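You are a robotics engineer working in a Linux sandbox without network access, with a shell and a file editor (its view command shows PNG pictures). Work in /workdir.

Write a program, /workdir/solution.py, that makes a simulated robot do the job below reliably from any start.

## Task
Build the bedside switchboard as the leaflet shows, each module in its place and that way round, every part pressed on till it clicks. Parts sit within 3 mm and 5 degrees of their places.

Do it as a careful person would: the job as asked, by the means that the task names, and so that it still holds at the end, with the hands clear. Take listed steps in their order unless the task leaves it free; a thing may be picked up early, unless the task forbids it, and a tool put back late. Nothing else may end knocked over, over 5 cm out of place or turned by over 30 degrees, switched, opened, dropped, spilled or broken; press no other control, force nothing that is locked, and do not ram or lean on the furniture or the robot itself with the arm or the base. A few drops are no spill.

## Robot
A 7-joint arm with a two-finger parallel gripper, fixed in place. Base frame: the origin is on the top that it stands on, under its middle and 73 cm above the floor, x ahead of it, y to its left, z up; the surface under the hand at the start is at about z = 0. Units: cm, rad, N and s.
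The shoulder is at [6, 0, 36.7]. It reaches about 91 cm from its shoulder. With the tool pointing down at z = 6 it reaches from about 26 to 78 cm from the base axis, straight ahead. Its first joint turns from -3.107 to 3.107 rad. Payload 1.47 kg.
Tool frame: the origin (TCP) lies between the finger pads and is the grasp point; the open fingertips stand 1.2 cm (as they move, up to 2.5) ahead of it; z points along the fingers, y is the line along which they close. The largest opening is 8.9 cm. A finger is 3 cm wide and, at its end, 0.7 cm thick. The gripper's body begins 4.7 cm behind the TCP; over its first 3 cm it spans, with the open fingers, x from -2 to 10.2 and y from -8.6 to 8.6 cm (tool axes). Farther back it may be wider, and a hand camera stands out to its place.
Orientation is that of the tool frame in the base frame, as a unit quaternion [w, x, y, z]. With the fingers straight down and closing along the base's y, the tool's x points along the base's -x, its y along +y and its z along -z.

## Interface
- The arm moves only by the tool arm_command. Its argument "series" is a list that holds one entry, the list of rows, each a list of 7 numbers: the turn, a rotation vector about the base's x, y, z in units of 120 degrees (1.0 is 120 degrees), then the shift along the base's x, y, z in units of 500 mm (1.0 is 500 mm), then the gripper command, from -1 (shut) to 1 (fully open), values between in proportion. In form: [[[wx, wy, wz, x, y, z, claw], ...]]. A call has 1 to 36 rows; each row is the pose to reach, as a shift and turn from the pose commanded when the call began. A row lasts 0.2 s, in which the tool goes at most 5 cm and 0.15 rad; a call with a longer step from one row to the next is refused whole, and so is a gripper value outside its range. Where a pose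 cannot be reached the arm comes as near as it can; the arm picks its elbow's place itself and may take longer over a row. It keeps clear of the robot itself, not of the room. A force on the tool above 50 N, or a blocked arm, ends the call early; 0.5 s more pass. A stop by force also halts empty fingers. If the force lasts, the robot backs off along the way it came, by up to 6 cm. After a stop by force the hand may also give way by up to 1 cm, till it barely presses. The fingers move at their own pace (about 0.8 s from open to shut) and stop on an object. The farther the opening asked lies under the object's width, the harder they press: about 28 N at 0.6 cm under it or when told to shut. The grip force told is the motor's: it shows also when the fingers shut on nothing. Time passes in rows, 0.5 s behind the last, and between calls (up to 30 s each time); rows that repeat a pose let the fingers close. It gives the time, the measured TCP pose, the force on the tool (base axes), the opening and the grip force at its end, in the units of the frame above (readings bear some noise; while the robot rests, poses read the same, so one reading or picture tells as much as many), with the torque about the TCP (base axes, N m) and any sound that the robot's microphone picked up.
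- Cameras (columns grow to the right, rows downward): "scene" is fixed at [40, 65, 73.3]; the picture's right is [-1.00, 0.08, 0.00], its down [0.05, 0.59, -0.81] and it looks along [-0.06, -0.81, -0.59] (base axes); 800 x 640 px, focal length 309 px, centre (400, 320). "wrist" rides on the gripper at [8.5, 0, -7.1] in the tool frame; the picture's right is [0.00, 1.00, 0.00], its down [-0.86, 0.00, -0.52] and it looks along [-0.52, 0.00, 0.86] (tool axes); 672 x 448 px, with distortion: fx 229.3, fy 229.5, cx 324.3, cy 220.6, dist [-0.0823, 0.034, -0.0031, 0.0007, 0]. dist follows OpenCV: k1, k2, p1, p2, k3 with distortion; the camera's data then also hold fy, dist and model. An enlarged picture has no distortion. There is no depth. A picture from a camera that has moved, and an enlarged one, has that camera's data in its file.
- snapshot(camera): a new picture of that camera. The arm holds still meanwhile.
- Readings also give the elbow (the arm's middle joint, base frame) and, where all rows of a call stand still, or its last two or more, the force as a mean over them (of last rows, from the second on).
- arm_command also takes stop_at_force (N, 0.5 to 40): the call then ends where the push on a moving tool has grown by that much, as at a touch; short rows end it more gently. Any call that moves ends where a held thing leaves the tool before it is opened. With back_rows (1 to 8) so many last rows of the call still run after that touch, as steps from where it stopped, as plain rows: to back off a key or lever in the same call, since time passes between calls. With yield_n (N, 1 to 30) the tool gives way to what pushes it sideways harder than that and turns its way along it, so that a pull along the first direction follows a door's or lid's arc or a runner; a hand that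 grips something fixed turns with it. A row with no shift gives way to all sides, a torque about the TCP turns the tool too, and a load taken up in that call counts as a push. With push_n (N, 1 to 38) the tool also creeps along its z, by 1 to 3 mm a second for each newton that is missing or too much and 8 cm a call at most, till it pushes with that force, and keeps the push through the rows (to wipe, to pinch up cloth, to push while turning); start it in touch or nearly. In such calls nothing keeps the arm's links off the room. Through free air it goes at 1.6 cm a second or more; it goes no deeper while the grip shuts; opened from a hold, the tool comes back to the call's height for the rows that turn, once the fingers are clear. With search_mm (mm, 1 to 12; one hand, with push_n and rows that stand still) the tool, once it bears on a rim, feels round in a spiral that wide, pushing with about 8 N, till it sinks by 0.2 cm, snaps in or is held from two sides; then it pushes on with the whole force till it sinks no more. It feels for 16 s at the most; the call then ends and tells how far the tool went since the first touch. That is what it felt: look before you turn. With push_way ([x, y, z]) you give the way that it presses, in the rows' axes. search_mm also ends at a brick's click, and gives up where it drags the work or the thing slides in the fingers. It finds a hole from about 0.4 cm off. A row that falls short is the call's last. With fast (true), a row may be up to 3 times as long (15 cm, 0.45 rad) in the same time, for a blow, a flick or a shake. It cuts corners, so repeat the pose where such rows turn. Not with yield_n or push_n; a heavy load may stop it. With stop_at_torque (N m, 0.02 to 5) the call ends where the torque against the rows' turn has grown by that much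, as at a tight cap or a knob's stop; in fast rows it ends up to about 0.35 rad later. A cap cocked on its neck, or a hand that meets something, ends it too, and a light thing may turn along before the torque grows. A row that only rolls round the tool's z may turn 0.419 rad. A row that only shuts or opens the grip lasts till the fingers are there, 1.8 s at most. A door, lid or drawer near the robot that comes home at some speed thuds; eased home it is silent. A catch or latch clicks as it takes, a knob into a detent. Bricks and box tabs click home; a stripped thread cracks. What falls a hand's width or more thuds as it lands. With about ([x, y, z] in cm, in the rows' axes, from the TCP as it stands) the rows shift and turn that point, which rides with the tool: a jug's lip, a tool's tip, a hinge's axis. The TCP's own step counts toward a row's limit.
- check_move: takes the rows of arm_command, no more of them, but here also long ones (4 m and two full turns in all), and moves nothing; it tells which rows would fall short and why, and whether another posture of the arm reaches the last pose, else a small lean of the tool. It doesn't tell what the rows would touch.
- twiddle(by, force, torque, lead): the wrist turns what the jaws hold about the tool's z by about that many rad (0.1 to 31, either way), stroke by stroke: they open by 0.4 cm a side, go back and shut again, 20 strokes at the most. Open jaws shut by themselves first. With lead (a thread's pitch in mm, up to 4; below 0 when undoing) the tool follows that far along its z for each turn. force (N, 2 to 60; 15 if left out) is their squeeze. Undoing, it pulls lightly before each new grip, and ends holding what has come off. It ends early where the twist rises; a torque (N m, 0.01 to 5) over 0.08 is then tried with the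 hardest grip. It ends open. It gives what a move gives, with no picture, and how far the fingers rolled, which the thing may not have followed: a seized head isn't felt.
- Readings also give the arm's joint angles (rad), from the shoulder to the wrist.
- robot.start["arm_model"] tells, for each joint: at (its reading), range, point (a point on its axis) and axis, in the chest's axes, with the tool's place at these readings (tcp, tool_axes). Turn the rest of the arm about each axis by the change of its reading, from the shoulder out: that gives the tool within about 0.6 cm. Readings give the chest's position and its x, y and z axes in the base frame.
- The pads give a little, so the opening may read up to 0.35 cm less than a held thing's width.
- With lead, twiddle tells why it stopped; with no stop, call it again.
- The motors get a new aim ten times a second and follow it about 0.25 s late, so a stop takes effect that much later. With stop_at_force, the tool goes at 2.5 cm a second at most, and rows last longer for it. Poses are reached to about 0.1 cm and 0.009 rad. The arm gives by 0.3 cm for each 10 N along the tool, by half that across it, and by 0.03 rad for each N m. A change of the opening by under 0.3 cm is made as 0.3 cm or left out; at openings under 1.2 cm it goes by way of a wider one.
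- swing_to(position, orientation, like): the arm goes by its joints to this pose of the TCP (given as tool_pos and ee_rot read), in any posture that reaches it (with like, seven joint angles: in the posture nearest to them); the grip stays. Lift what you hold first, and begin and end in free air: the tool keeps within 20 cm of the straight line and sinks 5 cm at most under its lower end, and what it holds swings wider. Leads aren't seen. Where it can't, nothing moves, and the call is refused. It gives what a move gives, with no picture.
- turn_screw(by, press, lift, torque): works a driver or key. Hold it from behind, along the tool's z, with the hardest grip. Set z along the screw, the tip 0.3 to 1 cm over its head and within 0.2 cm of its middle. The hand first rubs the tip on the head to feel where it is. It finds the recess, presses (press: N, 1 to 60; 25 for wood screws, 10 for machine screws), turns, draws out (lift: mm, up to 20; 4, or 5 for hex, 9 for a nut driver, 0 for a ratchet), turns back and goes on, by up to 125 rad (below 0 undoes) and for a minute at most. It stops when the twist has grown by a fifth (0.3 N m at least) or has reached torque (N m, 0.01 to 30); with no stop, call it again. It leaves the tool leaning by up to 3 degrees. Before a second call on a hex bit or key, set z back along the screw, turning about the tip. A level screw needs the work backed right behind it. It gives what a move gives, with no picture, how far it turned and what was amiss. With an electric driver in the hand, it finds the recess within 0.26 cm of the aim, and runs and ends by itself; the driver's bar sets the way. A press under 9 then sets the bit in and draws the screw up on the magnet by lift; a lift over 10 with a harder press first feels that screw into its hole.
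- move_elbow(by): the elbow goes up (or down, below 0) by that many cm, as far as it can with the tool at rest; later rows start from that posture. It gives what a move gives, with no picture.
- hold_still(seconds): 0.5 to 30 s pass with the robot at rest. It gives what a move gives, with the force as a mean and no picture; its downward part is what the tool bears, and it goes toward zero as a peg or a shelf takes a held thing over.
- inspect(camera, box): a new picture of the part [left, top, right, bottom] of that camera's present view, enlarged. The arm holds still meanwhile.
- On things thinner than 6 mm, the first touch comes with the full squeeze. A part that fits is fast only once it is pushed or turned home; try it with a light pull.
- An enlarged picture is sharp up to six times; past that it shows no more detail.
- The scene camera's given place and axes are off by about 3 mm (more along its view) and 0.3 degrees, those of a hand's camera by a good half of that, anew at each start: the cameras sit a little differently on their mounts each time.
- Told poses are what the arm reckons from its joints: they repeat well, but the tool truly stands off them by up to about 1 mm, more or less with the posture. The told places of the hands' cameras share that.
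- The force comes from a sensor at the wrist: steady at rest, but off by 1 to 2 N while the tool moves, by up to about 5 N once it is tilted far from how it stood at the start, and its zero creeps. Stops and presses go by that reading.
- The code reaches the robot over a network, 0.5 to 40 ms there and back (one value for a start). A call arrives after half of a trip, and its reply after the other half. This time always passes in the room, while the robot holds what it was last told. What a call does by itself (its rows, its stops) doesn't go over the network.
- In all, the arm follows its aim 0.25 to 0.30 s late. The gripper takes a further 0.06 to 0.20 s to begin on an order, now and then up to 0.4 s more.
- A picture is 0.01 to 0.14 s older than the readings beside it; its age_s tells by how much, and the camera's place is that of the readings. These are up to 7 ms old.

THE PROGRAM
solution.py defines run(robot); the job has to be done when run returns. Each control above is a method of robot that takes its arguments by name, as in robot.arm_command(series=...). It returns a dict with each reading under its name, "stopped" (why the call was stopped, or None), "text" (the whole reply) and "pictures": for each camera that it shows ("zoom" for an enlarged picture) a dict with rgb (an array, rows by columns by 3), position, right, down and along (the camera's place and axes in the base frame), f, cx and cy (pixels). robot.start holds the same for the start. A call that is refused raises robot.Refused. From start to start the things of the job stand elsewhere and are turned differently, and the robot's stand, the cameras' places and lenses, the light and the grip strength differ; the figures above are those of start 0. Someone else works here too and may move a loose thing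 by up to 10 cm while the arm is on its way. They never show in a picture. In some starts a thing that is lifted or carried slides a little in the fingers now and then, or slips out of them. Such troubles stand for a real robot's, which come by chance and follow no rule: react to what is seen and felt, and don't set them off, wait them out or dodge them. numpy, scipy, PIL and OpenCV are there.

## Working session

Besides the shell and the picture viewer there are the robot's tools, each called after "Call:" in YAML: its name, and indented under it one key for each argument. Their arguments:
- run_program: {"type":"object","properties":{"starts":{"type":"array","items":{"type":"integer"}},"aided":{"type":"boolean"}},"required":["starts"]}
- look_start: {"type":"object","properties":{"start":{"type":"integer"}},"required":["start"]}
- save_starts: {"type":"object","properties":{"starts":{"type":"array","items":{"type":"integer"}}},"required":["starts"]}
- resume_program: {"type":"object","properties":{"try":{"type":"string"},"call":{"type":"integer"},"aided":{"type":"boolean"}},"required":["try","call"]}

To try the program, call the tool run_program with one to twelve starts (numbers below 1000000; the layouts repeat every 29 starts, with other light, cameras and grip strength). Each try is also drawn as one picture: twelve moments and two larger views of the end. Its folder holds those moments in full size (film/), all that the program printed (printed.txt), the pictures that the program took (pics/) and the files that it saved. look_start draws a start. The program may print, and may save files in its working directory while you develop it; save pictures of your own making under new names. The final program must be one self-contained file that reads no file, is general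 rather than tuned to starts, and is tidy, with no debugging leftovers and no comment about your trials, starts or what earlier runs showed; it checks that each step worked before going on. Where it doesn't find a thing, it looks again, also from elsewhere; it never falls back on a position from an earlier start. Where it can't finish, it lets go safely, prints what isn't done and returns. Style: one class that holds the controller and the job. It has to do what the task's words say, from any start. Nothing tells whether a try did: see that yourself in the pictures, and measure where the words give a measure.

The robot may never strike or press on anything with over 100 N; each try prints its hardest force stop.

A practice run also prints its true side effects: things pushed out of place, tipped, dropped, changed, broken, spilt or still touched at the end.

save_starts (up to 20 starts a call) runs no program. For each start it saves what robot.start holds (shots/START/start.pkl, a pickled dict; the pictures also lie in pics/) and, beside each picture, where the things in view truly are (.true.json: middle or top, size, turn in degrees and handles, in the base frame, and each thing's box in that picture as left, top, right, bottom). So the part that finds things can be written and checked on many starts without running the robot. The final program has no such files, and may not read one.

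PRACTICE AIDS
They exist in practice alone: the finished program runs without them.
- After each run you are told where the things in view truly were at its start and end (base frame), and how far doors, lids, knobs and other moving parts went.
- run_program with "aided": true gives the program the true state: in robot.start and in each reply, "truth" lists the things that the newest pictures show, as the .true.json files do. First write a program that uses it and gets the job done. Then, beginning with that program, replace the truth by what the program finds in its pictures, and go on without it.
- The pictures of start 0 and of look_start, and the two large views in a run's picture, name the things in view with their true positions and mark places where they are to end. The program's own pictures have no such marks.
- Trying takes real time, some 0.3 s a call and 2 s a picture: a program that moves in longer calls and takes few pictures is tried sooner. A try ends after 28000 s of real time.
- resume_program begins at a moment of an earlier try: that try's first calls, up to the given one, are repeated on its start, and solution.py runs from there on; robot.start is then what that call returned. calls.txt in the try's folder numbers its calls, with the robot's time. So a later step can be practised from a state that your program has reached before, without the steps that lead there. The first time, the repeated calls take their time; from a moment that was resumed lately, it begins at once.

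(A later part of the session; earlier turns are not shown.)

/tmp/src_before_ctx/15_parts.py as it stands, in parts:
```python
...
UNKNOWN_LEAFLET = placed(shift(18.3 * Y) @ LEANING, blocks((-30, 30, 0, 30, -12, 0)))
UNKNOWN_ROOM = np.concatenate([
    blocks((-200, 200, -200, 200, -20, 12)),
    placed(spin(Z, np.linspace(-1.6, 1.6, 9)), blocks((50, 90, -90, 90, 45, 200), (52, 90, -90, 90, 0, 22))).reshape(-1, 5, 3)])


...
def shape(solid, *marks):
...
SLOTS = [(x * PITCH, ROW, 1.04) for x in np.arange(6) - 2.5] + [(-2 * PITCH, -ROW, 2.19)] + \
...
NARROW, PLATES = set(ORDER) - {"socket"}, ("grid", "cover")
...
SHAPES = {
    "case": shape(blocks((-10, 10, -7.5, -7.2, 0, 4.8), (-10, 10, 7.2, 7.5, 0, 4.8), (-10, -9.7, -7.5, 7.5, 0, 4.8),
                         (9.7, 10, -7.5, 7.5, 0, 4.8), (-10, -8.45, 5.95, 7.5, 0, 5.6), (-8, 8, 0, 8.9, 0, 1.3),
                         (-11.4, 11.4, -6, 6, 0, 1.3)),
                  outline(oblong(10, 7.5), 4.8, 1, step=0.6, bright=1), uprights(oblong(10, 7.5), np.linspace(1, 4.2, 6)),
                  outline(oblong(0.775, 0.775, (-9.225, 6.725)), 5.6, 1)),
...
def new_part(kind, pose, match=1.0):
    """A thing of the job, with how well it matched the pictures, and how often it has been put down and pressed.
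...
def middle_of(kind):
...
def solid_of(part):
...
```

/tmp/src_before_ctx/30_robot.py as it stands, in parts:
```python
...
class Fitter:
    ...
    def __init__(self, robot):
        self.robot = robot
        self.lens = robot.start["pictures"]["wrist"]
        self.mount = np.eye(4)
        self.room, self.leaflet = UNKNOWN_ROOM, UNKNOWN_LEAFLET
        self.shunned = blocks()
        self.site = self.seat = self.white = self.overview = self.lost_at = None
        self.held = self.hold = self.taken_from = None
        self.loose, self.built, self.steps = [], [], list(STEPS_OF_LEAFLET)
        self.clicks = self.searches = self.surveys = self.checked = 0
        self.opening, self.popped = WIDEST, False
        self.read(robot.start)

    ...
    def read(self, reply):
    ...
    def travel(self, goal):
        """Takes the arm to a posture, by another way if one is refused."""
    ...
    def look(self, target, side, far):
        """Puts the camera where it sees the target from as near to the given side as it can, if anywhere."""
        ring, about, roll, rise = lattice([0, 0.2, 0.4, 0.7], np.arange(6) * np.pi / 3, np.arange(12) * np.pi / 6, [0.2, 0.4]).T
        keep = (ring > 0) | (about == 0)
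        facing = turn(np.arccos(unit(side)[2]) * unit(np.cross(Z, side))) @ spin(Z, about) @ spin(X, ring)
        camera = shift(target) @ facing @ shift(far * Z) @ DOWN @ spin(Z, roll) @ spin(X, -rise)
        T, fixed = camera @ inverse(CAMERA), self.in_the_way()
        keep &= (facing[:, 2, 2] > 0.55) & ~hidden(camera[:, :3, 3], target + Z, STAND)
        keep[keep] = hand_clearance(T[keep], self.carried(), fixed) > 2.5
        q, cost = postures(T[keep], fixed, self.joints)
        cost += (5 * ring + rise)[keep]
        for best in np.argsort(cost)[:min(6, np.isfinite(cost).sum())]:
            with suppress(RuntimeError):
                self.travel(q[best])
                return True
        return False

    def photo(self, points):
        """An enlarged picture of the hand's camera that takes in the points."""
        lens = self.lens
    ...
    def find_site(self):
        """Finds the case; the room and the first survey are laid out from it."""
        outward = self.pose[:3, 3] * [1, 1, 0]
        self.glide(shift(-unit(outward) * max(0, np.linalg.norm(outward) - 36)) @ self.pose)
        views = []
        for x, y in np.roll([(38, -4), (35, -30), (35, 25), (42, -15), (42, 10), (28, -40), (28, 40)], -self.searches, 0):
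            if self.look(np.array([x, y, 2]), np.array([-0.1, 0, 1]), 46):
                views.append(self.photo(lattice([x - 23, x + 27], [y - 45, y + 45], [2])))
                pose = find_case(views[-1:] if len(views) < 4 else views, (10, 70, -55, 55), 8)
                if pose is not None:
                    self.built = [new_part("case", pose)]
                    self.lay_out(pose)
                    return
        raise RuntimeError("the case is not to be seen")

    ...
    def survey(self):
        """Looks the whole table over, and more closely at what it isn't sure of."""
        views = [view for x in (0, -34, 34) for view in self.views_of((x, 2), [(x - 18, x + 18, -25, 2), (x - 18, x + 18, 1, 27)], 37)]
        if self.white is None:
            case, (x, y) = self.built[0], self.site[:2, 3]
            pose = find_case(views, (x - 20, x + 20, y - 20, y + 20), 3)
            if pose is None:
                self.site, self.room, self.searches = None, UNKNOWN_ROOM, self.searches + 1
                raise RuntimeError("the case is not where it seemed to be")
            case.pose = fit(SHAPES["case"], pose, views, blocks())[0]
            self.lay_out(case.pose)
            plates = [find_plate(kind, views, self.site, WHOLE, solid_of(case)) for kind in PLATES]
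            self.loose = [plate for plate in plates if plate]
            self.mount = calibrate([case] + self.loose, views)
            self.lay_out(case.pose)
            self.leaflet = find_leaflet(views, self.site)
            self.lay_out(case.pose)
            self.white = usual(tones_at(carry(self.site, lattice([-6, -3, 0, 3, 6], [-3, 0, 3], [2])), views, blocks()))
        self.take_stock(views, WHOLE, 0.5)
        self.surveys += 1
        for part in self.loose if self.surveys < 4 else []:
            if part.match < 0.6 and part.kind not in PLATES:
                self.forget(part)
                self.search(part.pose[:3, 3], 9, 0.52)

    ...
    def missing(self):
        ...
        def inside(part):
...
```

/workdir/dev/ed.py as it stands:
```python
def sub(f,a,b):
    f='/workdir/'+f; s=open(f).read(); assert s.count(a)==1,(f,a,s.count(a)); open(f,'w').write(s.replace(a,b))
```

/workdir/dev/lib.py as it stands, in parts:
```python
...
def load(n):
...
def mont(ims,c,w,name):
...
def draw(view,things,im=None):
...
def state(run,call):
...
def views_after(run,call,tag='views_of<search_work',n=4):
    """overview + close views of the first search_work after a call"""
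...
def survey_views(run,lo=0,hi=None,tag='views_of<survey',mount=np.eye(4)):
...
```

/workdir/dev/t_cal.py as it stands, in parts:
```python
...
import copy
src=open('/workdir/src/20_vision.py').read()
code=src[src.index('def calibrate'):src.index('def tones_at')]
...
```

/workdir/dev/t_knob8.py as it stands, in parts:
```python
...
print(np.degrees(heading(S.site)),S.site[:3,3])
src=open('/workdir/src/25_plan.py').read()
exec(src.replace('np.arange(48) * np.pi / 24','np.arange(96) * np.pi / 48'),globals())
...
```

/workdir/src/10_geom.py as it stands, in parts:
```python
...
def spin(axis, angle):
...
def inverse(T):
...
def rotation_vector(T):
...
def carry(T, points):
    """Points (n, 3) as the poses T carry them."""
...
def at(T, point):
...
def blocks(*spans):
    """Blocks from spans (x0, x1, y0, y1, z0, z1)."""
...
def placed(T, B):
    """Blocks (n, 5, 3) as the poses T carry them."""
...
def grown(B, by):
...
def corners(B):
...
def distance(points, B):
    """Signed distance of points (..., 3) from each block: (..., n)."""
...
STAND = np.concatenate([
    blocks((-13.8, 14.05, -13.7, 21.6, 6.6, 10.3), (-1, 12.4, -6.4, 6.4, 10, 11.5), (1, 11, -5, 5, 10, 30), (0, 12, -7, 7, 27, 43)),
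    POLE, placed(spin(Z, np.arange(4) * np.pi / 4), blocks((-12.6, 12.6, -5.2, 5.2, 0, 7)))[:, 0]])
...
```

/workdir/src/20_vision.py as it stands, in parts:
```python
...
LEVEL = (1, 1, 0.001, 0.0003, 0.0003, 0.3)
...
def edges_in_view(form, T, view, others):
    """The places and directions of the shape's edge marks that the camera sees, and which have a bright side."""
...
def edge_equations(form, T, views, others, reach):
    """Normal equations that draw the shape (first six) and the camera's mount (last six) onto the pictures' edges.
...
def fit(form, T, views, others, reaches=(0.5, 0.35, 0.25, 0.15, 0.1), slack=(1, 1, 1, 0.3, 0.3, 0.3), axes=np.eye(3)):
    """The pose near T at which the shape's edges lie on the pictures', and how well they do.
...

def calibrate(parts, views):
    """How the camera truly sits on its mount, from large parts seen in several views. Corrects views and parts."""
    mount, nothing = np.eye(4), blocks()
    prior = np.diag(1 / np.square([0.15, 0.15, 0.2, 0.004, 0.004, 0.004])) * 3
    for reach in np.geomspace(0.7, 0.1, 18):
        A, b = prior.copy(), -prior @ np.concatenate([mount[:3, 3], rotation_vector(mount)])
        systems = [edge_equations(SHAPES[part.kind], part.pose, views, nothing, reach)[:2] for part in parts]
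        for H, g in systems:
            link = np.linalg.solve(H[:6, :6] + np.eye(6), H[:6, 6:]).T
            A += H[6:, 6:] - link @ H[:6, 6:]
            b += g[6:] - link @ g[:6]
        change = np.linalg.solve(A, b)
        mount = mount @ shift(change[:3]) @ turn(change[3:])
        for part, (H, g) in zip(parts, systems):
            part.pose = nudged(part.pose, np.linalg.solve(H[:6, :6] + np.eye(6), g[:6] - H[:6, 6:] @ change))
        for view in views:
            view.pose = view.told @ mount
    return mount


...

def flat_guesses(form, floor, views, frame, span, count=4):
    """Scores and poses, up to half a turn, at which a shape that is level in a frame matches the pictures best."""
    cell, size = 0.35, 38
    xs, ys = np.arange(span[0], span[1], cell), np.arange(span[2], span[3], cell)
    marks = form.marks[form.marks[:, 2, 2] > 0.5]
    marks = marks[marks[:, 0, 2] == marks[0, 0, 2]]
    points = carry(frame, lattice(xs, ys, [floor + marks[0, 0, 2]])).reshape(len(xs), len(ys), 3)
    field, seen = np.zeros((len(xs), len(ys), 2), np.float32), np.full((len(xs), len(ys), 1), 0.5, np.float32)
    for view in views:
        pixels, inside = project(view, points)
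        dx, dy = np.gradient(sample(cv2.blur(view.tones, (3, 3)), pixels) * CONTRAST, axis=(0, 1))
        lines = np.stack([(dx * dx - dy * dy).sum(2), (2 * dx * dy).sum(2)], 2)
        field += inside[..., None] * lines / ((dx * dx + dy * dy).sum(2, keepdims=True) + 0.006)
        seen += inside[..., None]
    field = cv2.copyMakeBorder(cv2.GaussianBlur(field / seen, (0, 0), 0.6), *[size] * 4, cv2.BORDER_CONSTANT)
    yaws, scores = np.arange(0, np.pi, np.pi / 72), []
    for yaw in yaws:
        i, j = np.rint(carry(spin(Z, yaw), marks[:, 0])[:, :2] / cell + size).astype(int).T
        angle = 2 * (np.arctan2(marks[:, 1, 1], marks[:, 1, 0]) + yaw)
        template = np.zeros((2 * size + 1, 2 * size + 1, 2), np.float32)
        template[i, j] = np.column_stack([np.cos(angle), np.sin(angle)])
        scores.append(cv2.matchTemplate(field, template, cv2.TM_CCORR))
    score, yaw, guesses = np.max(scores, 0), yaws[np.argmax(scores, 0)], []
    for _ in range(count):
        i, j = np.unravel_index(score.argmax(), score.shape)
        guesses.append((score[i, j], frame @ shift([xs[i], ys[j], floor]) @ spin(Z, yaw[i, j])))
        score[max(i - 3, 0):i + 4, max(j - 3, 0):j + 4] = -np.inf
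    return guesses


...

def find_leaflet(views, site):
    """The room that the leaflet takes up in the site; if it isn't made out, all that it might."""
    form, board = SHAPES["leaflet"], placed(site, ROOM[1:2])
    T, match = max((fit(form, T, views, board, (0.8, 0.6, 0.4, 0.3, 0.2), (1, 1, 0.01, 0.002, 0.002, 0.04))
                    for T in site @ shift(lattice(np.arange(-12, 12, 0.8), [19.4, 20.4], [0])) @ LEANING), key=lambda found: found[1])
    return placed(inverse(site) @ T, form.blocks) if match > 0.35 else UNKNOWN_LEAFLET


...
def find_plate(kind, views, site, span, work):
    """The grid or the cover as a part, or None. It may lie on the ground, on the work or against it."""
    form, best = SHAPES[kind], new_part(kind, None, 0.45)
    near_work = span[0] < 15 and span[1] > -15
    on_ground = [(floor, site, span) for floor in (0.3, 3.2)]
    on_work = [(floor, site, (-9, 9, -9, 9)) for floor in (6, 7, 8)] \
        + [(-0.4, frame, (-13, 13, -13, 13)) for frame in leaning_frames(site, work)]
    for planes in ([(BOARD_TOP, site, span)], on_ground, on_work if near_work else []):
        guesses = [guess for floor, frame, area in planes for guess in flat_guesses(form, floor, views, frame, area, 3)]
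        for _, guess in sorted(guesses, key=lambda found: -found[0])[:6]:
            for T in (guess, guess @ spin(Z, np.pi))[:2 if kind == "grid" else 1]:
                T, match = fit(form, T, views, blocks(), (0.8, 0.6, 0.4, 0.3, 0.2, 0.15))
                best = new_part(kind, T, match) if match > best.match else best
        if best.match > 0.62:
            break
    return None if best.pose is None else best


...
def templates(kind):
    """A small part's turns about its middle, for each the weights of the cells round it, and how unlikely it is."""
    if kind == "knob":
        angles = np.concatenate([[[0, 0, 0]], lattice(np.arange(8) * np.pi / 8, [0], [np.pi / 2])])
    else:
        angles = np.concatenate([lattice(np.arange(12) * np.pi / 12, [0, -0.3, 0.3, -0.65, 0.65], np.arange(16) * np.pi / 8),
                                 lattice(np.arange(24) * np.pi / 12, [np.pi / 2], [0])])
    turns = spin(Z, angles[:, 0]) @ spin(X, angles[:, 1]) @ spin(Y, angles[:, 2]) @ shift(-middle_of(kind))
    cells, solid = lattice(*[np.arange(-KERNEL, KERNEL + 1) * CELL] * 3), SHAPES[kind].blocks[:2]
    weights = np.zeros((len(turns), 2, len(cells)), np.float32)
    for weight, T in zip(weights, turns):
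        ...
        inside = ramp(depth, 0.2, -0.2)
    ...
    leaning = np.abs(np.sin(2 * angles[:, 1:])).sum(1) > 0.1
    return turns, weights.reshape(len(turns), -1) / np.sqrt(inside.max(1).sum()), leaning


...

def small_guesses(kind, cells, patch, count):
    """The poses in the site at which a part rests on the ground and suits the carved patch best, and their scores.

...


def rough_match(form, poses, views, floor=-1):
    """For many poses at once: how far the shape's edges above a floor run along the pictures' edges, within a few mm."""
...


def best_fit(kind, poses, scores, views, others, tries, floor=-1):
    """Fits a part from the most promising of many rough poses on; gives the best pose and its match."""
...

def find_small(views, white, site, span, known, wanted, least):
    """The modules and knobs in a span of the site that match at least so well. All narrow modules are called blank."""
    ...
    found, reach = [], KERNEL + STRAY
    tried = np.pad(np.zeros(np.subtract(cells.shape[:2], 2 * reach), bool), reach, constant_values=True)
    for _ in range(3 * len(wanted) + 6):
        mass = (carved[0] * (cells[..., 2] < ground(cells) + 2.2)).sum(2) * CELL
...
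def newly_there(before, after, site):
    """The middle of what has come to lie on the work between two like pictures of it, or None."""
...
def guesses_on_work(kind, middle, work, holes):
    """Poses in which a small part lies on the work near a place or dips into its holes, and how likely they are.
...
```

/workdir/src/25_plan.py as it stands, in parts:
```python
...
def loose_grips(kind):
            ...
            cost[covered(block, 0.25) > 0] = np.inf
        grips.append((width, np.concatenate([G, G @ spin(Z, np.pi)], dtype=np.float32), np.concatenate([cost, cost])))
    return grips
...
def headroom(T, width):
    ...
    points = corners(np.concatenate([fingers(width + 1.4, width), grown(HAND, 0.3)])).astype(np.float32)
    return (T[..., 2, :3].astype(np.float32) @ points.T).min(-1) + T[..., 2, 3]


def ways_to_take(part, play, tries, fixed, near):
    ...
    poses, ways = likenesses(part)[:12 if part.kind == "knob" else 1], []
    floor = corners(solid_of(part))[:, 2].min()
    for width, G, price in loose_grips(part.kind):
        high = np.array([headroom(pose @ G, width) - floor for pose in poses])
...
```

```bash
cd /workdir/dev; python3 - <<'EOF'
from ed import sub
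sub('src/15_parts.py','''UNKNOWN_ROOM = np.concatenate([
    blocks((-200, 200, -200, 200, -20, 12)),
    placed(spin(Z, np.linspace(-1.6, 1.6, 9)), blocks((50, 90, -90, 90, 45, 200), (52, 90, -90, 90, 0, 22))).reshape(-1, 5, 3)])
''','''

def unknown_room(y):
    """All that the room may take up, so long as nothing is known but that the hand began at this y."""
    ahead = placed(spin(Z, np.linspace(-1.6, 1.6, 9)), blocks((50, 90, -90, 90, 45, 200), (52, 90, -90, 90, 0, 22)))
    beside = blocks((-200, 200, -200, min(y - 16, -28), 0, 200), (-200, 200, max(y + 16, 28), 200, 0, 200))
    return np.concatenate([blocks((-200, 200, -200, 200, -20, 12)), beside, *ahead])
''')
sub('src/30_robot.py','''        self.room, self.leaflet = UNKNOWN_ROOM, UNKNOWN_LEAFLET
''','''        self.first_y = robot.start["tool_pos"][1]
        self.room, self.leaflet = unknown_room(self.first_y), UNKNOWN_LEAFLET
''')
sub('src/30_robot.py','''None, UNKNOWN_ROOM, self.searches + 1''','''None, unknown_room(self.first_y), self.searches + 1''')
sub('src/30_robot.py','''        views = []
        for x, y in np.roll([(38, -4), (35, -30), (35, 25), (42, -15), (42, 10), (28, -40), (28, 40)], -self.searches, 0):
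            if self.look(np.array([x, y, 2]), np.array([-0.1, 0, 1]), 46):
''','''        views, places = [], np.array([(38, 0), (33, 27), (33, -27), (44, 12), (44, -12), (28, 38), (28, -38)])
        for x, y in np.roll(places * [1, np.copysign(1, self.first_y)], -self.searches, 0):
            if self.look(np.array([x, y, 2]), np.array([-0.1, -y / 80, 1]), 46):
''')
sub('src/30_robot.py','''                self.travel(q[best])
                return True
        return False
''','''                self.travel(q[best])
                return True
            if self.reply["stopped"]:
                break
        return False
''')
sub('src/25_plan.py','''    return (T[..., 2, :3].astype(np.float32) @ points.T).min(-1) + T[..., 2, 3]
''','''    level = T[..., 2, :].astype(np.float32)
    return (level[..., :3] @ points.T).min(-1) + level[..., 3]
''')
sub('src/25_plan.py','''np.concatenate([G, G @ spin(Z, np.pi)], dtype=np.float32), np.concatenate([cost, cost])))''','''*[np.concatenate(pair, dtype=np.float32) for pair in ([G, G @ spin(Z, np.pi)], [cost, cost])]))''')
sub('src/25_plan.py','''    floor = corners(solid_of(part))[:, 2].min()
    for width''','''    floor = float(corners(solid_of(part))[:, 2].min())
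    for width''')
EOF
python3 t_mem.py | tail -5; grep -n "stock\|missing\|!!\|== step" ../runs/027_start96/log.txt | grep -i "charger\|missing\|!!\|==" | head -50
```

```text
ways switch 16 maxrss 173 now 173 peak np 68 cpu 2.9
ways knob 28 maxrss 242 now 154 peak np 137 cpu 5.5
  turning True maxrss 242 now 157 peak np 137 cpu 8.6
  ways30 28 maxrss 243 now 188 peak np 138 cpu 13.1
ways socket 16 maxrss 243 now 188 peak np 69 cpu 13.5
56:   stock charger [-35.94 -21.53   1.65] up 1.00 m 0.69
60:   missing []
70:   missing []
71:== step 0 grid call 50 cpu 53
94:   missing []
116:   missing []
144:   missing []
159:   missing []
174:   missing []
208:== step 1 indicator call 169 cpu 191
252:!!  the indicator slipped out of the fingers
253:== step 1 indicator call 207 cpu 193
296:== step 2 switch call 245 cpu 212
318:== step 3 switch call 263 cpu 212
330:!!  the switch slipped out of the fingers
331:== step 3 switch call 272 cpu 213
346:   missing []
389:== step 4 switch call 321 cpu 216
424:== step 5 dimmer call 351 cpu 217
448:!!  the fingers met something by the dimmer
449:== step 5 dimmer call 371 cpu 219
473:   missing []
514:== step 6 fan call 427 cpu 239
536:== step 7 socket call 445 cpu 239
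558:== step 8 red call 463 cpu 240
570:!!  the red slipped out of the fingers
571:== step 8 red call 472 cpu 241
586:   missing []
607:!!  the fingers met something by the red
608:== step 8 red call 501 cpu 244
622:   missing []
640:!!  the fingers met something by the red
641:== step 8 red call 527 cpu 246
656:   missing []
699:== step 9 switch call 577 cpu 249
735:== step 10 charger call 608 cpu 250
751:   missing ['charger']
797:   stock charger [-34.82 -17.68   1.07] up 0.04 m 0.61
798:   missing []
810:   missing ['charger']
855:   stock charger [-30.96 -15.28   2.01] up -0.69 m 0.58
856:   missing []
862:   stock charger [-27.41 -15.31   1.84] up -0.68 m 0.59
863:   missing []
864:!!  the charger can't be reached
865:== step 10 charger call 711 cpu 335
873:   stock charger [-26.22 -15.     2.38] up -0.93 m 0.68
874:   missing []
875:!!  the charger can't be reached
876:== step 10 charger call 717 cpu 357
```

```bash
cd /workdir/dev; rm -f /tmp/*.jpg; sed -n 44,70p ../runs/027_start96/log.txt | cut -c1-150; sed -n 735,760p ../runs/027_start96/log.txt | cut -c1-170; python3 - <<'EOF'
from lib import *
S=state('027_start96',50)
for p in ([-35.94,-21.53,1.65],[-34.82,-17.68,1.07],[-30.96,-15.28,2.01],[-27.41,-15.31,1.84],[-26.22,-15,2.4],[-24,13.5,3]): print(at(S.site,p))
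R=pickle.load(open('world.pkl','rb'))
foot=blocks((-13.8,14.05,-13.7,21.6,-10,10))
for n,(site,parts,F) in R.items():
    d=[(round(distance(at(p.pose,middle_of(p.kind)),foot)[0],1),p.kind) for p in F]; print(n,min(d),end='; ')
for run in sorted(glob.glob('/workdir/runs/02[67]*')):
    run=run.split('/')[-1]; first=min(int(f.split('state')[-1][:-4]) for f in glob.glob(f'/workdir/runs/{run}/state*.pkl')); S=state(run,first)
    print(run,min((round(distance(at(p.pose,middle_of(p.kind)),foot)[0],1),p.kind) for p in S.loose if p.kind not in PLATES),end='; ')
V=survey_views('027_start96',0,50,mount=state('027_start96',50).mount); S=state('027_start96',50)
ch=[p for p in S.loose if p.kind=='charger'][0]
mont([draw(v,[('charger',ch.pose)]) for v in V[8:16]],4,480,'/tmp/a.jpg')
EOF
```

```text
   confirm cover [27.01 -2.51  2.42] up 1.00 m 0.88 moved [-0.  0. -0.] True 
   stock grid [-38.66  -2.82   2.31] up 1.00 m 0.86
   stock cover [27.01 -2.51  2.42] up 1.00 m 0.88
   stock blank [-11.96  13.5    3.35] up 1.00 m 0.82
   stock dimmer [-14.08   6.6    2.77] up 0.04 m 0.80
   stock switch [42.64 12.55  2.  ] up 0.31 m 0.77
   stock indicator [-41.93  10.74   2.29] up -0.21 m 0.77
   stock switch [ 4.92 15.13  2.77] up 0.04 m 0.77
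   stock switch [-36.87  16.61   2.77] up 0.04 m 0.76
   stock fan [-17.98  13.51   3.35] up 1.00 m 0.75
   stock switch [-6.08 13.51  3.35] up 1.00 m 0.74
   stock red [33.11 20.68  1.95] up -1.00 m 0.69
   stock charger [-35.94 -21.53   1.65] up 1.00 m 0.69
   stock knob [  3.23 -13.28   2.45] up 1.00 m 0.77
   stock knob [-19.02 -15.44   0.9 ] up 0.00 m 0.59
   stock socket [20.62  9.93  3.35] up 1.00 m 0.76
   missing []
43 40.0 <genexpr><travel<look  [-16.66 -10.14  18.23] w 8.88 F [0.  0.2 0.1]   
44 photo views_of<search [217, 51, 441, 280]
45 42.2 <genexpr><travel<look  [-22.67  -9.23  18.  ] w 8.88 F [-0.2  0.   0.1]   
46 photo views_of<search [236, 57, 426, 260]
47 48.9 <genexpr><travel<look  [-10.27 -17.3   16.5 ] w 8.88 F [-0.2  0.1 -0.2]   
48 photo views_of<search [215, 74, 387, 266]
49 52.3 <genexpr><travel<look  [-19.35  -7.6   17.52] w 8.88 F [ 0.1  0.1 -0.3]   
50 photo views_of<search [227, 49, 414, 237]
   stock knob [-19.03 -15.32   0.9 ] up 0.00 m 0.72
   missing []
== step 10 charger call 608 cpu 250
609 1284.3 grip<view_from_above<check_work  [ 1.72 -3.68 12.66] w 8.88 F [-0.7  0.1 -0.7]   
610 1285.5 <genexpr><travel<view_from_above  [ 0.03 -0.01 21.03] w 8.88 F [-0.9  0.2 -0.4]   
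611 photo view_from_above<check_work [211, 50, 437, 270]
   seat [0. 0. 0.] 0.0 
612 1315.1 grip<rake<rearrange  [ 0.01 -0.   21.02] w 0.0 F [-0.7 -0.1 -0.2]   
613 1320.9 <genexpr><travel<rake  [-43.11  -9.71   8.81] w 0.0 F [-0.2  0.3 -0.3]   
614 1322.1 <genexpr><travel<rake  [-38.75 -14.01   5.35] w 0.0 F [-0.3 -0.2 -0.1]   
615 1324.8 approach<rake<rearrange {'stop_at_force': 6} [-35.76 -17.04   2.8 ] w 0.0 F [-0.6  0.2  0.1]   
616 1329.7 rake<rearrange<<genexpr> {'stop_at_force': 8} [-40.75 -22.04   2.88] w 0.0 F [-0.4  0.  -0.2]   
617 1331.2 withdraw<rake<rearrange  [-43.79 -18.99   5.5 ] w 0.0 F [-0.5 -0.2 -0.3]   
618 1333.0 grip<view_from_above<search_work  [-43.78 -18.98   5.47] w 8.88 F [-0.5 -0.1  0. ]   
619 1336.1 <genexpr><travel<view_from_above  [-27.01   4.71  17.48] w 8.88 F [-0.5  0.2 -0.1]   
620 1339.1 <genexpr><travel<view_from_above  [ 0.04 -0.01 21.04] w 8.88 F [-0.4  0.1 -0.2]   
621 photo view_from_above<search_work [210, 50, 436, 270]
   on work []
   missing ['charger']
622 1340.9 <genexpr><travel<look  [-3.88  2.87 29.79] w 8.88 F [-0.2 -0.2  0.1]   
623 photo views_of<survey [297, 53, 513, 300]
624 photo views_of<survey [154, 0, 363, 274]
625 1343.2 <genexpr><travel<look  [-12.44  13.08  24.56] w 8.88 F [-0.8 -0.5  0.1]   
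626 photo views_of<survey [249, 98, 423, 314]
627 photo views_of<survey [10, 0, 388, 268]
628 1346.5 <genexpr><travel<look  [-2.71 -5.16 28.93] w 8.88 F [-0.4  0.1 -0.1]   
629 photo views_of<survey [94, 0, 470, 195]
630 photo views_of<survey [220, 146, 441, 282]
[-0.04 16.28  1.65]
[ 3.47 18.21  1.07]
[ 7.9  17.18  2.01]
[10.39 14.65  1.84]
[11.45 14.03  2.4 ]
[33.18 32.61  3.  ]
0 (np.float64(16.0), 'knob'); 3 (np.float64(3.2), 'knob'); 4 (np.float64(15.1), 'knob'); 5 (np.float64(18.8), 'knob'); 7 (np.float64(2.9), 'charger'); 8 (np.float64(10.9), 'knob'); 9 (np.float64(2.2), 'knob'); 10 (np.float64(20.2), 'knob'); 12 (np.float64(15.1), 'knob'); 13 (np.float64(6.0), 'knob'); 16 (np.float64(8.8), 'knob'); 19 (np.float64(5.8), 'knob'); 026_start15 (np.float64(17.5), 'knob'); 026_start29 (np.float64(16.1), 'knob'); 026_start33 (np.float64(14.9), 'knob'); 026_start35 (np.float64(15.8), 'knob'); 026_start36 (np.float64(2.9), 'charger'); 026_start43 (np.float64(15.2), 'knob'); 026_start44 (np.float64(17.5), 'knob'); 026_start67 (np.float64(2.4), 'knob'); 027_start20 (np.float64(1.2), 'knob'); 027_start21 (np.float64(5.7), 'knob'); 027_start22 (np.float64(7.1), 'knob'); 027_start23 (np.float64(5.5), 'knob'); 027_start24 (np.float64(27.1), 'socket'); 027_start25 (np.float64(24.3), 'switch'); 027_start26 (np.float64(14.3), 'switch'); 027_start27 (np.float64(3.4), 'knob'); 027_start28 (np.float64(12.8), 'knob'); 027_start96 (np.float64(-5.3), 'charger'); 
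```

View /tmp/a.jpg

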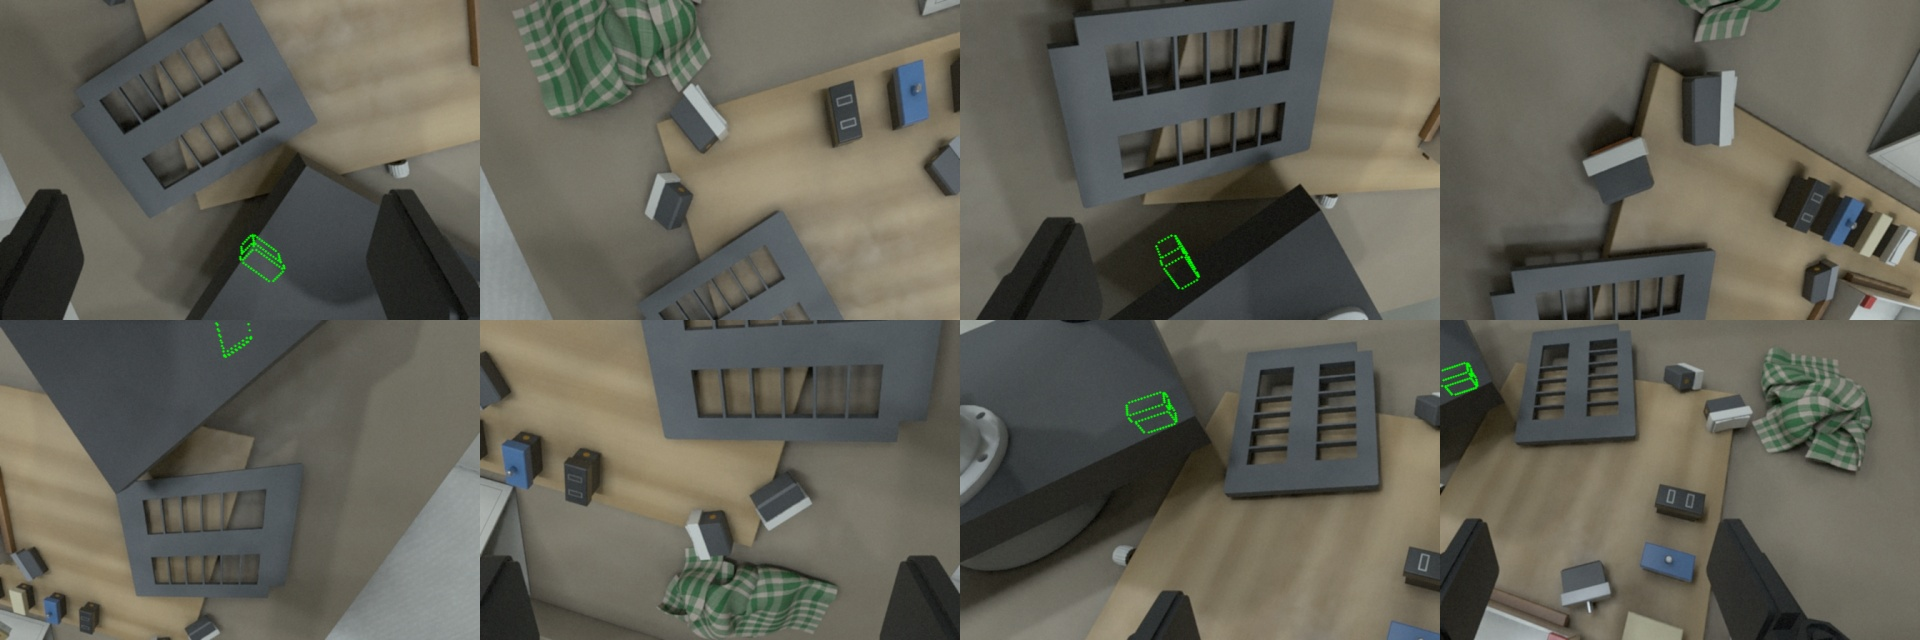

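```bash
cd /workdir/dev; python3 - <<'EOF'
from ed import sub
sub('src/20_vision.py','''    tried = np.pad(np.zeros(np.subtract(cells.shape[:2], 2 * reach), bool), reach, constant_values=True)
''','''    tried = np.pad(under_stand(carry(site, cells[reach:-reach, reach:-reach, 0])), reach, constant_values=True)
''')
sub('src/20_vision.py','''                    best = new_part(kind, T, match) if match > best.match else best
        if best.kind:
            found.append(best)
''','''                    marks = sum(len(edges_in_view(SHAPES[kind], T, view, grown(others, -0.15))[0]) for view in near)
                    match *= min(marks / 60, 1) * ~under_stand(at(T, middle_of(kind)))
                    best = new_part(kind, T, match) if match > best.match else best
        if best.kind:
            found.append(best)
''')
sub('src/20_vision.py','''def find_small(views''','''def under_stand(points):
    """Whether points lie well under the stand's top plate, where it is too dark to see anything."""
    return (np.abs(points[..., :2] - STAND[0, 0, :2]) < STAND[0, 4, :2] - 1.5).all(-1)


def find_small(views''')
EOF
cat > t_surv.py <<'EOF'
from lib import *
import resource,copy
class Off(Fitter):
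    def __init__(s,S,V):
        s.__dict__.update(S.__dict__); s.V=V; s.white=None; s.loose=[]; s.surveys=5; s.mount=np.eye(4); s.leaflet=UNKNOWN_LEAFLET; s.first_y=0
    def views_of(s,m,*a): return s.V if m[0]==0 else []
for run in sys.argv[1:]:
    first=min(int(f.split('state')[-1][:-4]) for f in glob.glob(f'/workdir/runs/{run}/state*.pkl'))
    S=state(run,first); old=copy.deepcopy(S.loose); t=time.process_time(); f=Off(S,survey_views(run,0,first)); f.survey()
    diff=[(p.kind,at(inverse(f.site),at(p.pose,middle_of(p.kind))).round(1).tolist(),round(p.match,2)) for p in f.loose if not any(o.kind==p.kind and np.linalg.norm(at(o.pose,middle_of(o.kind))-at(p.pose,middle_of(p.kind)))<.8 for o in old)]
    print(run,'case',round(edge_equations(SHAPES['case'],f.built[0].pose,f.V,blocks(),.1)[2],2),'missing',f.missing(),'least',round(min(p.match for p in f.loose),2),'differ',diff,'cpu',round(time.process_time()-t),'rss',resource.getrusage(0).ru_maxrss//1024,flush=True)
EOF
(timeout 550 python3 t_surv.py 027_start96 027_start23 027_start20 027_start21 027_start22 027_start24 026_start36 026_start15 026_start29 > /tmp/s1.txt 2>&1 &  timeout 550 python3 t_surv.py 027_start25 027_start26 027_start27 027_start28 026_start67 026_start33 026_start35 026_start43 026_start44 > /tmp/s2.txt 2>&1; wait); cat /tmp/s1.txt /tmp/s2.txt
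```

```text
027_start96 case 0.83 missing [] least 0.59 differ [('charger', [-24.0, 13.5, 3.4], np.float64(0.8))] cpu 37 rss 490
027_start23 case 0.85 missing [] least 0.76 differ [('switch', [34.1, 10.4, 2.8], np.float64(0.82))] cpu 27 rss 497
027_start20 case 0.87 missing [] least 0.66 differ [] cpu 27 rss 497
027_start21 case 0.79 missing [] least 0.66 differ [] cpu 27 rss 497
027_start22 case 0.75 missing [] least 0.66 differ [] cpu 28 rss 500
027_start24 case 0.82 missing [] least 0.63 differ [] cpu 37 rss 500
026_start36 case 0.83 missing [] least 0.71 differ [] cpu 27 rss 500
026_start15 case 0.63 missing [] least 0.62 differ [] cpu 45 rss 500
026_start29 case 0.8 missing [] least 0.53 differ [] cpu 31 rss 538
027_start25 case 0.85 missing [] least 0.74 differ [] cpu 57 rss 484
027_start26 case 0.85 missing [] least 0.77 differ [] cpu 28 rss 502
027_start27 case 0.87 missing [] least 0.77 differ [] cpu 29 rss 505
027_start28 case 0.71 missing [] least 0.68 differ [('socket', [6.3, 14.5, 3.4], np.float64(0.68))] cpu 33 rss 505
026_start67 case 0.87 missing [] least 0.72 differ [] cpu 27 rss 505
026_start33 case 0.8 missing [] least 0.69 differ [] cpu 30 rss 505
026_start35 case 0.81 missing [] least 0.72 differ [] cpu 27 rss 505
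026_start43 case 0.76 missing [] least 0.7 differ [] cpu 27 rss 505
026_start44 case 0.84 missing [] least 0.74 differ [('indicator', [-39.2, 10.4, 2.8], np.float64(0.84)), ('switch', [14.7, 12.0, 2.8], np.float64(0.84))] cpu 30 rss 505
```

```bash
cd /workdir/dev; grep -n "socket" ../runs/027_start28/log.txt | head -8 | cut -c1-160; grep -n "indicator" ../runs/026_start44/log.txt | head -8| cut -c1-200; cat > t_mem2.py <<'EOF'
import lib,tracemalloc
from lib import *
def wrap(name):
    f=getattr(lib,name); P[name]=0
    def g(*a,**k):
        c=tracemalloc.get_traced_memory()[0]; tracemalloc.reset_peak(); r=f(*a,**k); p=tracemalloc.get_traced_memory()[1]
        if p-c>P[name]: P[name]=p-c; B[name]=c>>20
        return r
    setattr(lib,name,g)
P={};B={}
for n in ['flat_guesses','carve','small_guesses','rough_match','find_leaflet','calibrate']: wrap(n)
tracemalloc.start()
sys.argv=['x','027_start21']; exec(open('t_surv.py').read().replace('from lib import *',''))
print({k:(v>>20,B.get(k)) for k,v in P.items()})
EOF
python3 t_mem2.py
```

```text
64:   missing ['socket']
292:== step 7 socket call 241 cpu 74
353:   stock socket [ 6.27 14.41  3.35] up 1.00 m 0.71
359:   confirm socket [ 6.16 14.37  3.35] up 1.00 m 0.84 moved [0.05 0.11 0.  ] True 
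366:   hold socket [0.02 0.04 0.05] [ 0.   -0.01 -0.  ] 
51:   stock indicator [14.76 12.02  2.77] up 0.04 m 0.83
89:== step 1 indicator call 66 cpu 36
99:   confirm indicator [14.72 12.01  2.77] up 0.04 m 0.65 moved [ 0.01  0.03 -0.  ] True err [-36.99 -39.4   -0.02] tilt 87/87 yaw -80/-111.0
103:   confirm indicator [-17.29  16.08   2.77] up 0.04 m 0.78 moved [ 0.    0.03 -0.  ] True err [-11.42 -19.63  -0.02] tilt 87/87 yaw -48/-111.0
107:   confirm indicator [-39.22  10.43   2.77] up 0.04 m 0.88 moved [0.   0.04 0.  ] True err [ 0.08  0.03 -0.02] tilt 87/87 yaw -111/-111.0
118:   confirm indicator [-17.56 -23.57   1.07] up 0.04 m 0.87 moved [-0.02  0.   -0.  ] True err [ 0.07  0.04 -0.02] tilt 87/87 yaw -150/-150.0
131:   confirm indicator [-17.98 -30.1    1.65] up 1.00 m 0.91 moved [-0.07  0.06  0.  ] True err [-0.02  0.11 -0.05] tilt 0/0 yaw 120/120.0
138:   hold indicator [-0.09 -0.11  0.1 ] [-0.  0.  0.] err [ 0.16  0.11 -0.13] tilt 0/0 yaw -135/45.0
027_start21 case 0.79 missing [] least 0.66 differ [] cpu 48 rss 474
{'flat_guesses': (45, 95), 'carve': (111, 95), 'small_guesses': (137, 133), 'rough_match': (12, 207), 'find_leaflet': (0, 95), 'calibrate': (1, 95)}
```

```bash
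cd /workdir/dev; python3 - <<'EOF'
from ed import sub
sub('src/20_vision.py','''    return turns, weights.reshape(len(turns), -1) / np.sqrt(inside.max(1).sum()), leaning
''','''    weights /= np.sqrt(inside.max(1).sum())
    return turns, weights.reshape(len(turns), -1), leaning
''')
EOF
python3 t_mem2.py; sed -n '/^25[0-9] /,/^31[0-9] /p' ../runs/027_start23/log.txt | cut -c1-190 | head -120
```

```text
027_start21 case 0.79 missing [] least 0.66 differ [] cpu 44 rss 388
{'flat_guesses': (45, 95), 'carve': (111, 95), 'small_guesses': (98, 133), 'rough_match': (12, 170), 'find_leaflet': (0, 95), 'calibrate': (1, 95)}
250 485.8 approach<pick<rearrange {'stop_at_force': 6} [-18.93   3.7    5.  ] w 5.89 F [0.7 0.6 1.2]   
251 487.1 pick<rearrange<<genexpr>  [-18.9    3.66   4.96] w 4.52 F [0.3 0.3 1.9]   
252 488.6 withdraw<pick<rearrange  [-18.92   3.65   9.43] w 4.52 F [0.5 0.3 0.5]   
253 490.9 <genexpr><travel<put  [-21.37  -4.55  13.  ] w 4.52 F [0.4 1.  0.6]   
254 493.3 <genexpr><travel<put  [-25.24 -13.57   7.35] w 4.52 F [0.3 1.3 0.4]   
255 497.1 put<rearrange<<genexpr> {'stop_at_force': 3} [-23.    -9.88   4.85] w 4.52 F [0.5 1.3 1.3]   STOP stopped in row 12: the force on the tool changed by as much as was asked; the comm
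256 498.2 let_go<put<rearrange  [-23.    -9.88   4.85] w 5.71 F [0.7 1.5 0.9]   
257 499.8 withdraw<put<rearrange  [-25.09 -13.59   7.45] w 5.71 F [0.7 1.1 0.7]   
258 501.2 grip<pick<do_step  [-25.12 -13.62   7.46] w 6.0 F [0.8 1.6 0.4]   
259 502.7 <genexpr><travel<pick  [-23.7  -11.64  12.6 ] w 6.0 F [0.5 1.  0.4]   
260 504.7 <genexpr><travel<pick  [-21.7   -7.48  11.61] w 6.0 F [ 0.2  0.6 -0.2]   
261 photo pick<do_step [255, 170, 392, 278]
   confirm switch [-21.79  -8.12   3.35] up 1.00 m 0.81 moved [-0.12 -0.22 -0.  ] True 
262 507.7 approach<pick<do_step {'stop_at_force': 6} [-21.55  -7.66   6.52] w 6.0 F [0.1 1.  0. ]   
263 509.5 pick<do_step  [-21.57  -7.65   6.56] w 4.47 F [0.7 0.9 0.6]   
264 511.1 withdraw<pick<do_step  [-21.55  -7.65  11.02] w 4.47 F [ 0.2  0.6 -0.1]   
265 512.3 <genexpr><travel<hover  [-16.82  -3.49  18.57] w 4.47 F [0.5 0.3 0.2]   
266 514.0 <genexpr><travel<hover  [-0.72  3.58 15.5 ] w 3.6 F [ 0.2  0.9 -0.2]   STOP the held thing left the tool; the commanded pose is now the measured one
!!  the switch slipped out of the fingers
== step 3 switch call 266 cpu 94
267 515.6 grip<view_from_above<search_work  [-0.74  3.58 15.49] w 8.87 F [0.3 0.8 0.2]   
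268 520.0 <genexpr><travel<view_from_above  [-0.02  0.01 21.  ] w 8.87 F [0.2 0.6 0.1]   
269 photo view_from_above<search_work [209, 50, 436, 270]
270 521.9 <genexpr><travel<look  [ 3.88  1.55 23.4 ] w 8.87 F [ 0.   1.  -0.6]   
271 photo views_of<search_work [246, 88, 404, 248]
272 524.5 <genexpr><travel<look  [-5.05  6.21 23.86] w 8.87 F [0.5 0.1 0.6]   
273 photo views_of<search_work [248, 90, 406, 224]
274 526.9 <genexpr><travel<look  [-0.76 -2.35 23.54] w 8.87 F [ 0.   1.  -0.3]   
275 photo views_of<search_work [244, 84, 396, 229]
276 531.1 <genexpr><travel<look  [ 2.81  3.19 23.88] w 8.87 F [ 0.1  0.8 -0.4]   
277 photo views_of<search_work [253, 118, 394, 213]
   on work []
278 552.4 <genexpr><travel<look  [-6.09  5.39 20.43] w 8.87 F [0.5 0.8 0.6]   
279 photo views_of<search [192, 41, 442, 285]
280 555.0 <genexpr><travel<look  [-12.81   5.52  16.91] w 8.87 F [1.  0.4 1.3]   
281 photo views_of<search [101, 7, 408, 324]
282 558.0 <genexpr><travel<look  [ -2.4  -13.71  14.01] w 8.87 F [-0.2  1.8 -0.4] dq 0.12  
283 photo views_of<search [185, 24, 456, 250]
284 560.5 <genexpr><travel<look  [ 1.02 -6.1  21.25] w 8.87 F [0.3 0.8 0.1] dq 0.15  
285 563.3 <genexpr><travel<look  [ 5.64  7.25 19.86] w 8.87 F [-0.1  0.5 -0.5]   
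286 photo views_of<search [133, 19, 488, 253]
   confirm dimmer [ 1.04 11.14  2.77] up 0.04 m 0.66 moved [-0.09 -0.01 -0.  ] True 
   confirm blank [ 6.81 11.64  2.77] up 0.04 m 0.66 moved [-0.18 -0.13  0.  ] True 
   confirm switch [-4.98 11.58  2.77] up 0.04 m 0.64 moved [-0.12 -0.1   0.  ] True 
   missing ['switch', 'switch']
287 566.8 <genexpr><travel<look  [-6.42  1.46 29.32] w 8.87 F [0.7 1.5 0.3]   
288 photo views_of<survey [272, 70, 506, 327]
289 photo views_of<survey [128, 0, 387, 270]
290 569.3 <genexpr><travel<look  [-16.61  -5.79  23.11] w 8.87 F [0.3 1.2 0.6]   
291 photo views_of<survey [198, 170, 393, 378]
292 photo views_of<survey [175, 0, 393, 181]
293 575.5 <genexpr><travel<look  [ 4.46 -8.98 27.37] w 8.87 F [-0.1  1.5 -0.5]   
294 photo views_of<survey [246, 0, 552, 246]
295 photo views_of<survey [165, 58, 379, 266]
296 578.5 <genexpr><travel<look  [13.67 16.24 21.94] w 8.87 F [-0.6  0.2 -0.5]   
297 photo views_of<survey [213, 73, 333, 289]
298 photo views_of<survey [308, 0, 527, 334]
299 580.4 <genexpr><travel<look  [13.92  5.71 18.2 ] w 8.87 F [-0.1 -1.1  0.5]   
300 582.4 <genexpr><travel<look  [-30.69   7.08  29.39] w 8.87 F [0.2 0.7 0.2]   
301 photo views_of<survey [147, 0, 386, 263]
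302 photo views_of<survey [269, 62, 529, 332]
303 584.9 <genexpr><travel<look  [-35.62  -0.32  29.85] w 8.87 F [-0.4  1.4 -0.7]   
304 photo views_of<survey [99, 24, 327, 269]
305 photo views_of<survey [316, 37, 506, 266]
306 588.2 <genexpr><travel<look  [-24.68  -6.11  27.11] w 8.87 F [ 0.1  1.  -1.1]   
307 photo views_of<survey [82, 0, 500, 186]
308 photo views_of<survey [199, 161, 417, 289]
309 590.9 <genexpr><travel<look  [-20.81  13.92  23.65] w 8.87 F [-0.1 -0.1 -0.5]   
310 photo views_of<survey [220, 82, 371, 306]
```

```bash
cd /workdir/dev; rm -f /tmp/*.jpg; cat > t_sw23.py <<'EOF'
from lib import *
import copy
run='027_start23'
src=open('t_surv.py').read(); exec(src[src.index('class Off'):src.index('for run')])
first=min(int(f.split('state')[-1][:-4]) for f in glob.glob(f'/workdir/runs/{run}/state*.pkl'))
f=Off(state(run,first),survey_views(run,0,first)); f.survey(); M=f.mount
S,V=views_after(run,266); print(S.mount[:3,3],M[:3,3],rotation_vector(S.mount)*1e3,rotation_vector(M)*1e3)
for v in V: v.pose=v.told@M
before=S.overview[1]; before.pose=before.told@M
T,m=fit(SHAPES['grid'],S.built[1].pose,V,blocks(),slack=LEVEL); ch=T@inverse(S.built[1].pose); print('grid',m,(T-S.built[1].pose)[:3,3])
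seat=ch@S.seat; work=placed(ch,np.concatenate([solid_of(p) for p in S.built])); back=inverse(seat)
mid=newly_there(before,V[0],S.site); print('mid',at(back,mid))
holes=blocks(*[(x - half, x + half, y - 2.05, y + 2.05, 0, 1) for x, y, half in SLOTS[len(S.built) - 2:]])
poses,scores=guesses_on_work('switch',at(back,mid),placed(back,work),holes)
for tries in (10,30):
    t=time.time(); T,m=best_fit('switch',seat@poses,scores,V[1:],grown(work,-.15),tries,seat[2,3]+1.3); print(tries,m,back@T,time.time()-t)
mont([draw(v,[('switch',T)]) for v in V],3,640,'/tmp/a.jpg')
pickle.dump((V,seat,work,mid,holes),open('/tmp/sw23.pkl','wb'))
EOF
python3 t_sw23.py
```

```text
[-0.08  0.06 -0.11] [-0.27  0.05 -0.25] [ 0.57 -2.49  0.32] [-0.84 -2.24  1.46]
grid 0.7414406909338728 [-0.26 -0.14 -0.  ]
mid [-1.82  3.13  3.1 ]
10 0.7554195473089828 [[-0.84 -0.22 -0.5  -0.64]
 [ 0.08 -0.95  0.3   1.99]
 [-0.54  0.21  0.82  1.76]
 [ 0.    0.    0.    1.  ]] 15.926139116287231
30 0.7199139781427137 [[-0.81 -0.22 -0.54 -0.53]
 [ 0.06 -0.95  0.3   1.97]
 [-0.58  0.21  0.79  1.81]
 [ 0.    0.    0.    1.  ]] 16.348663330078125
```

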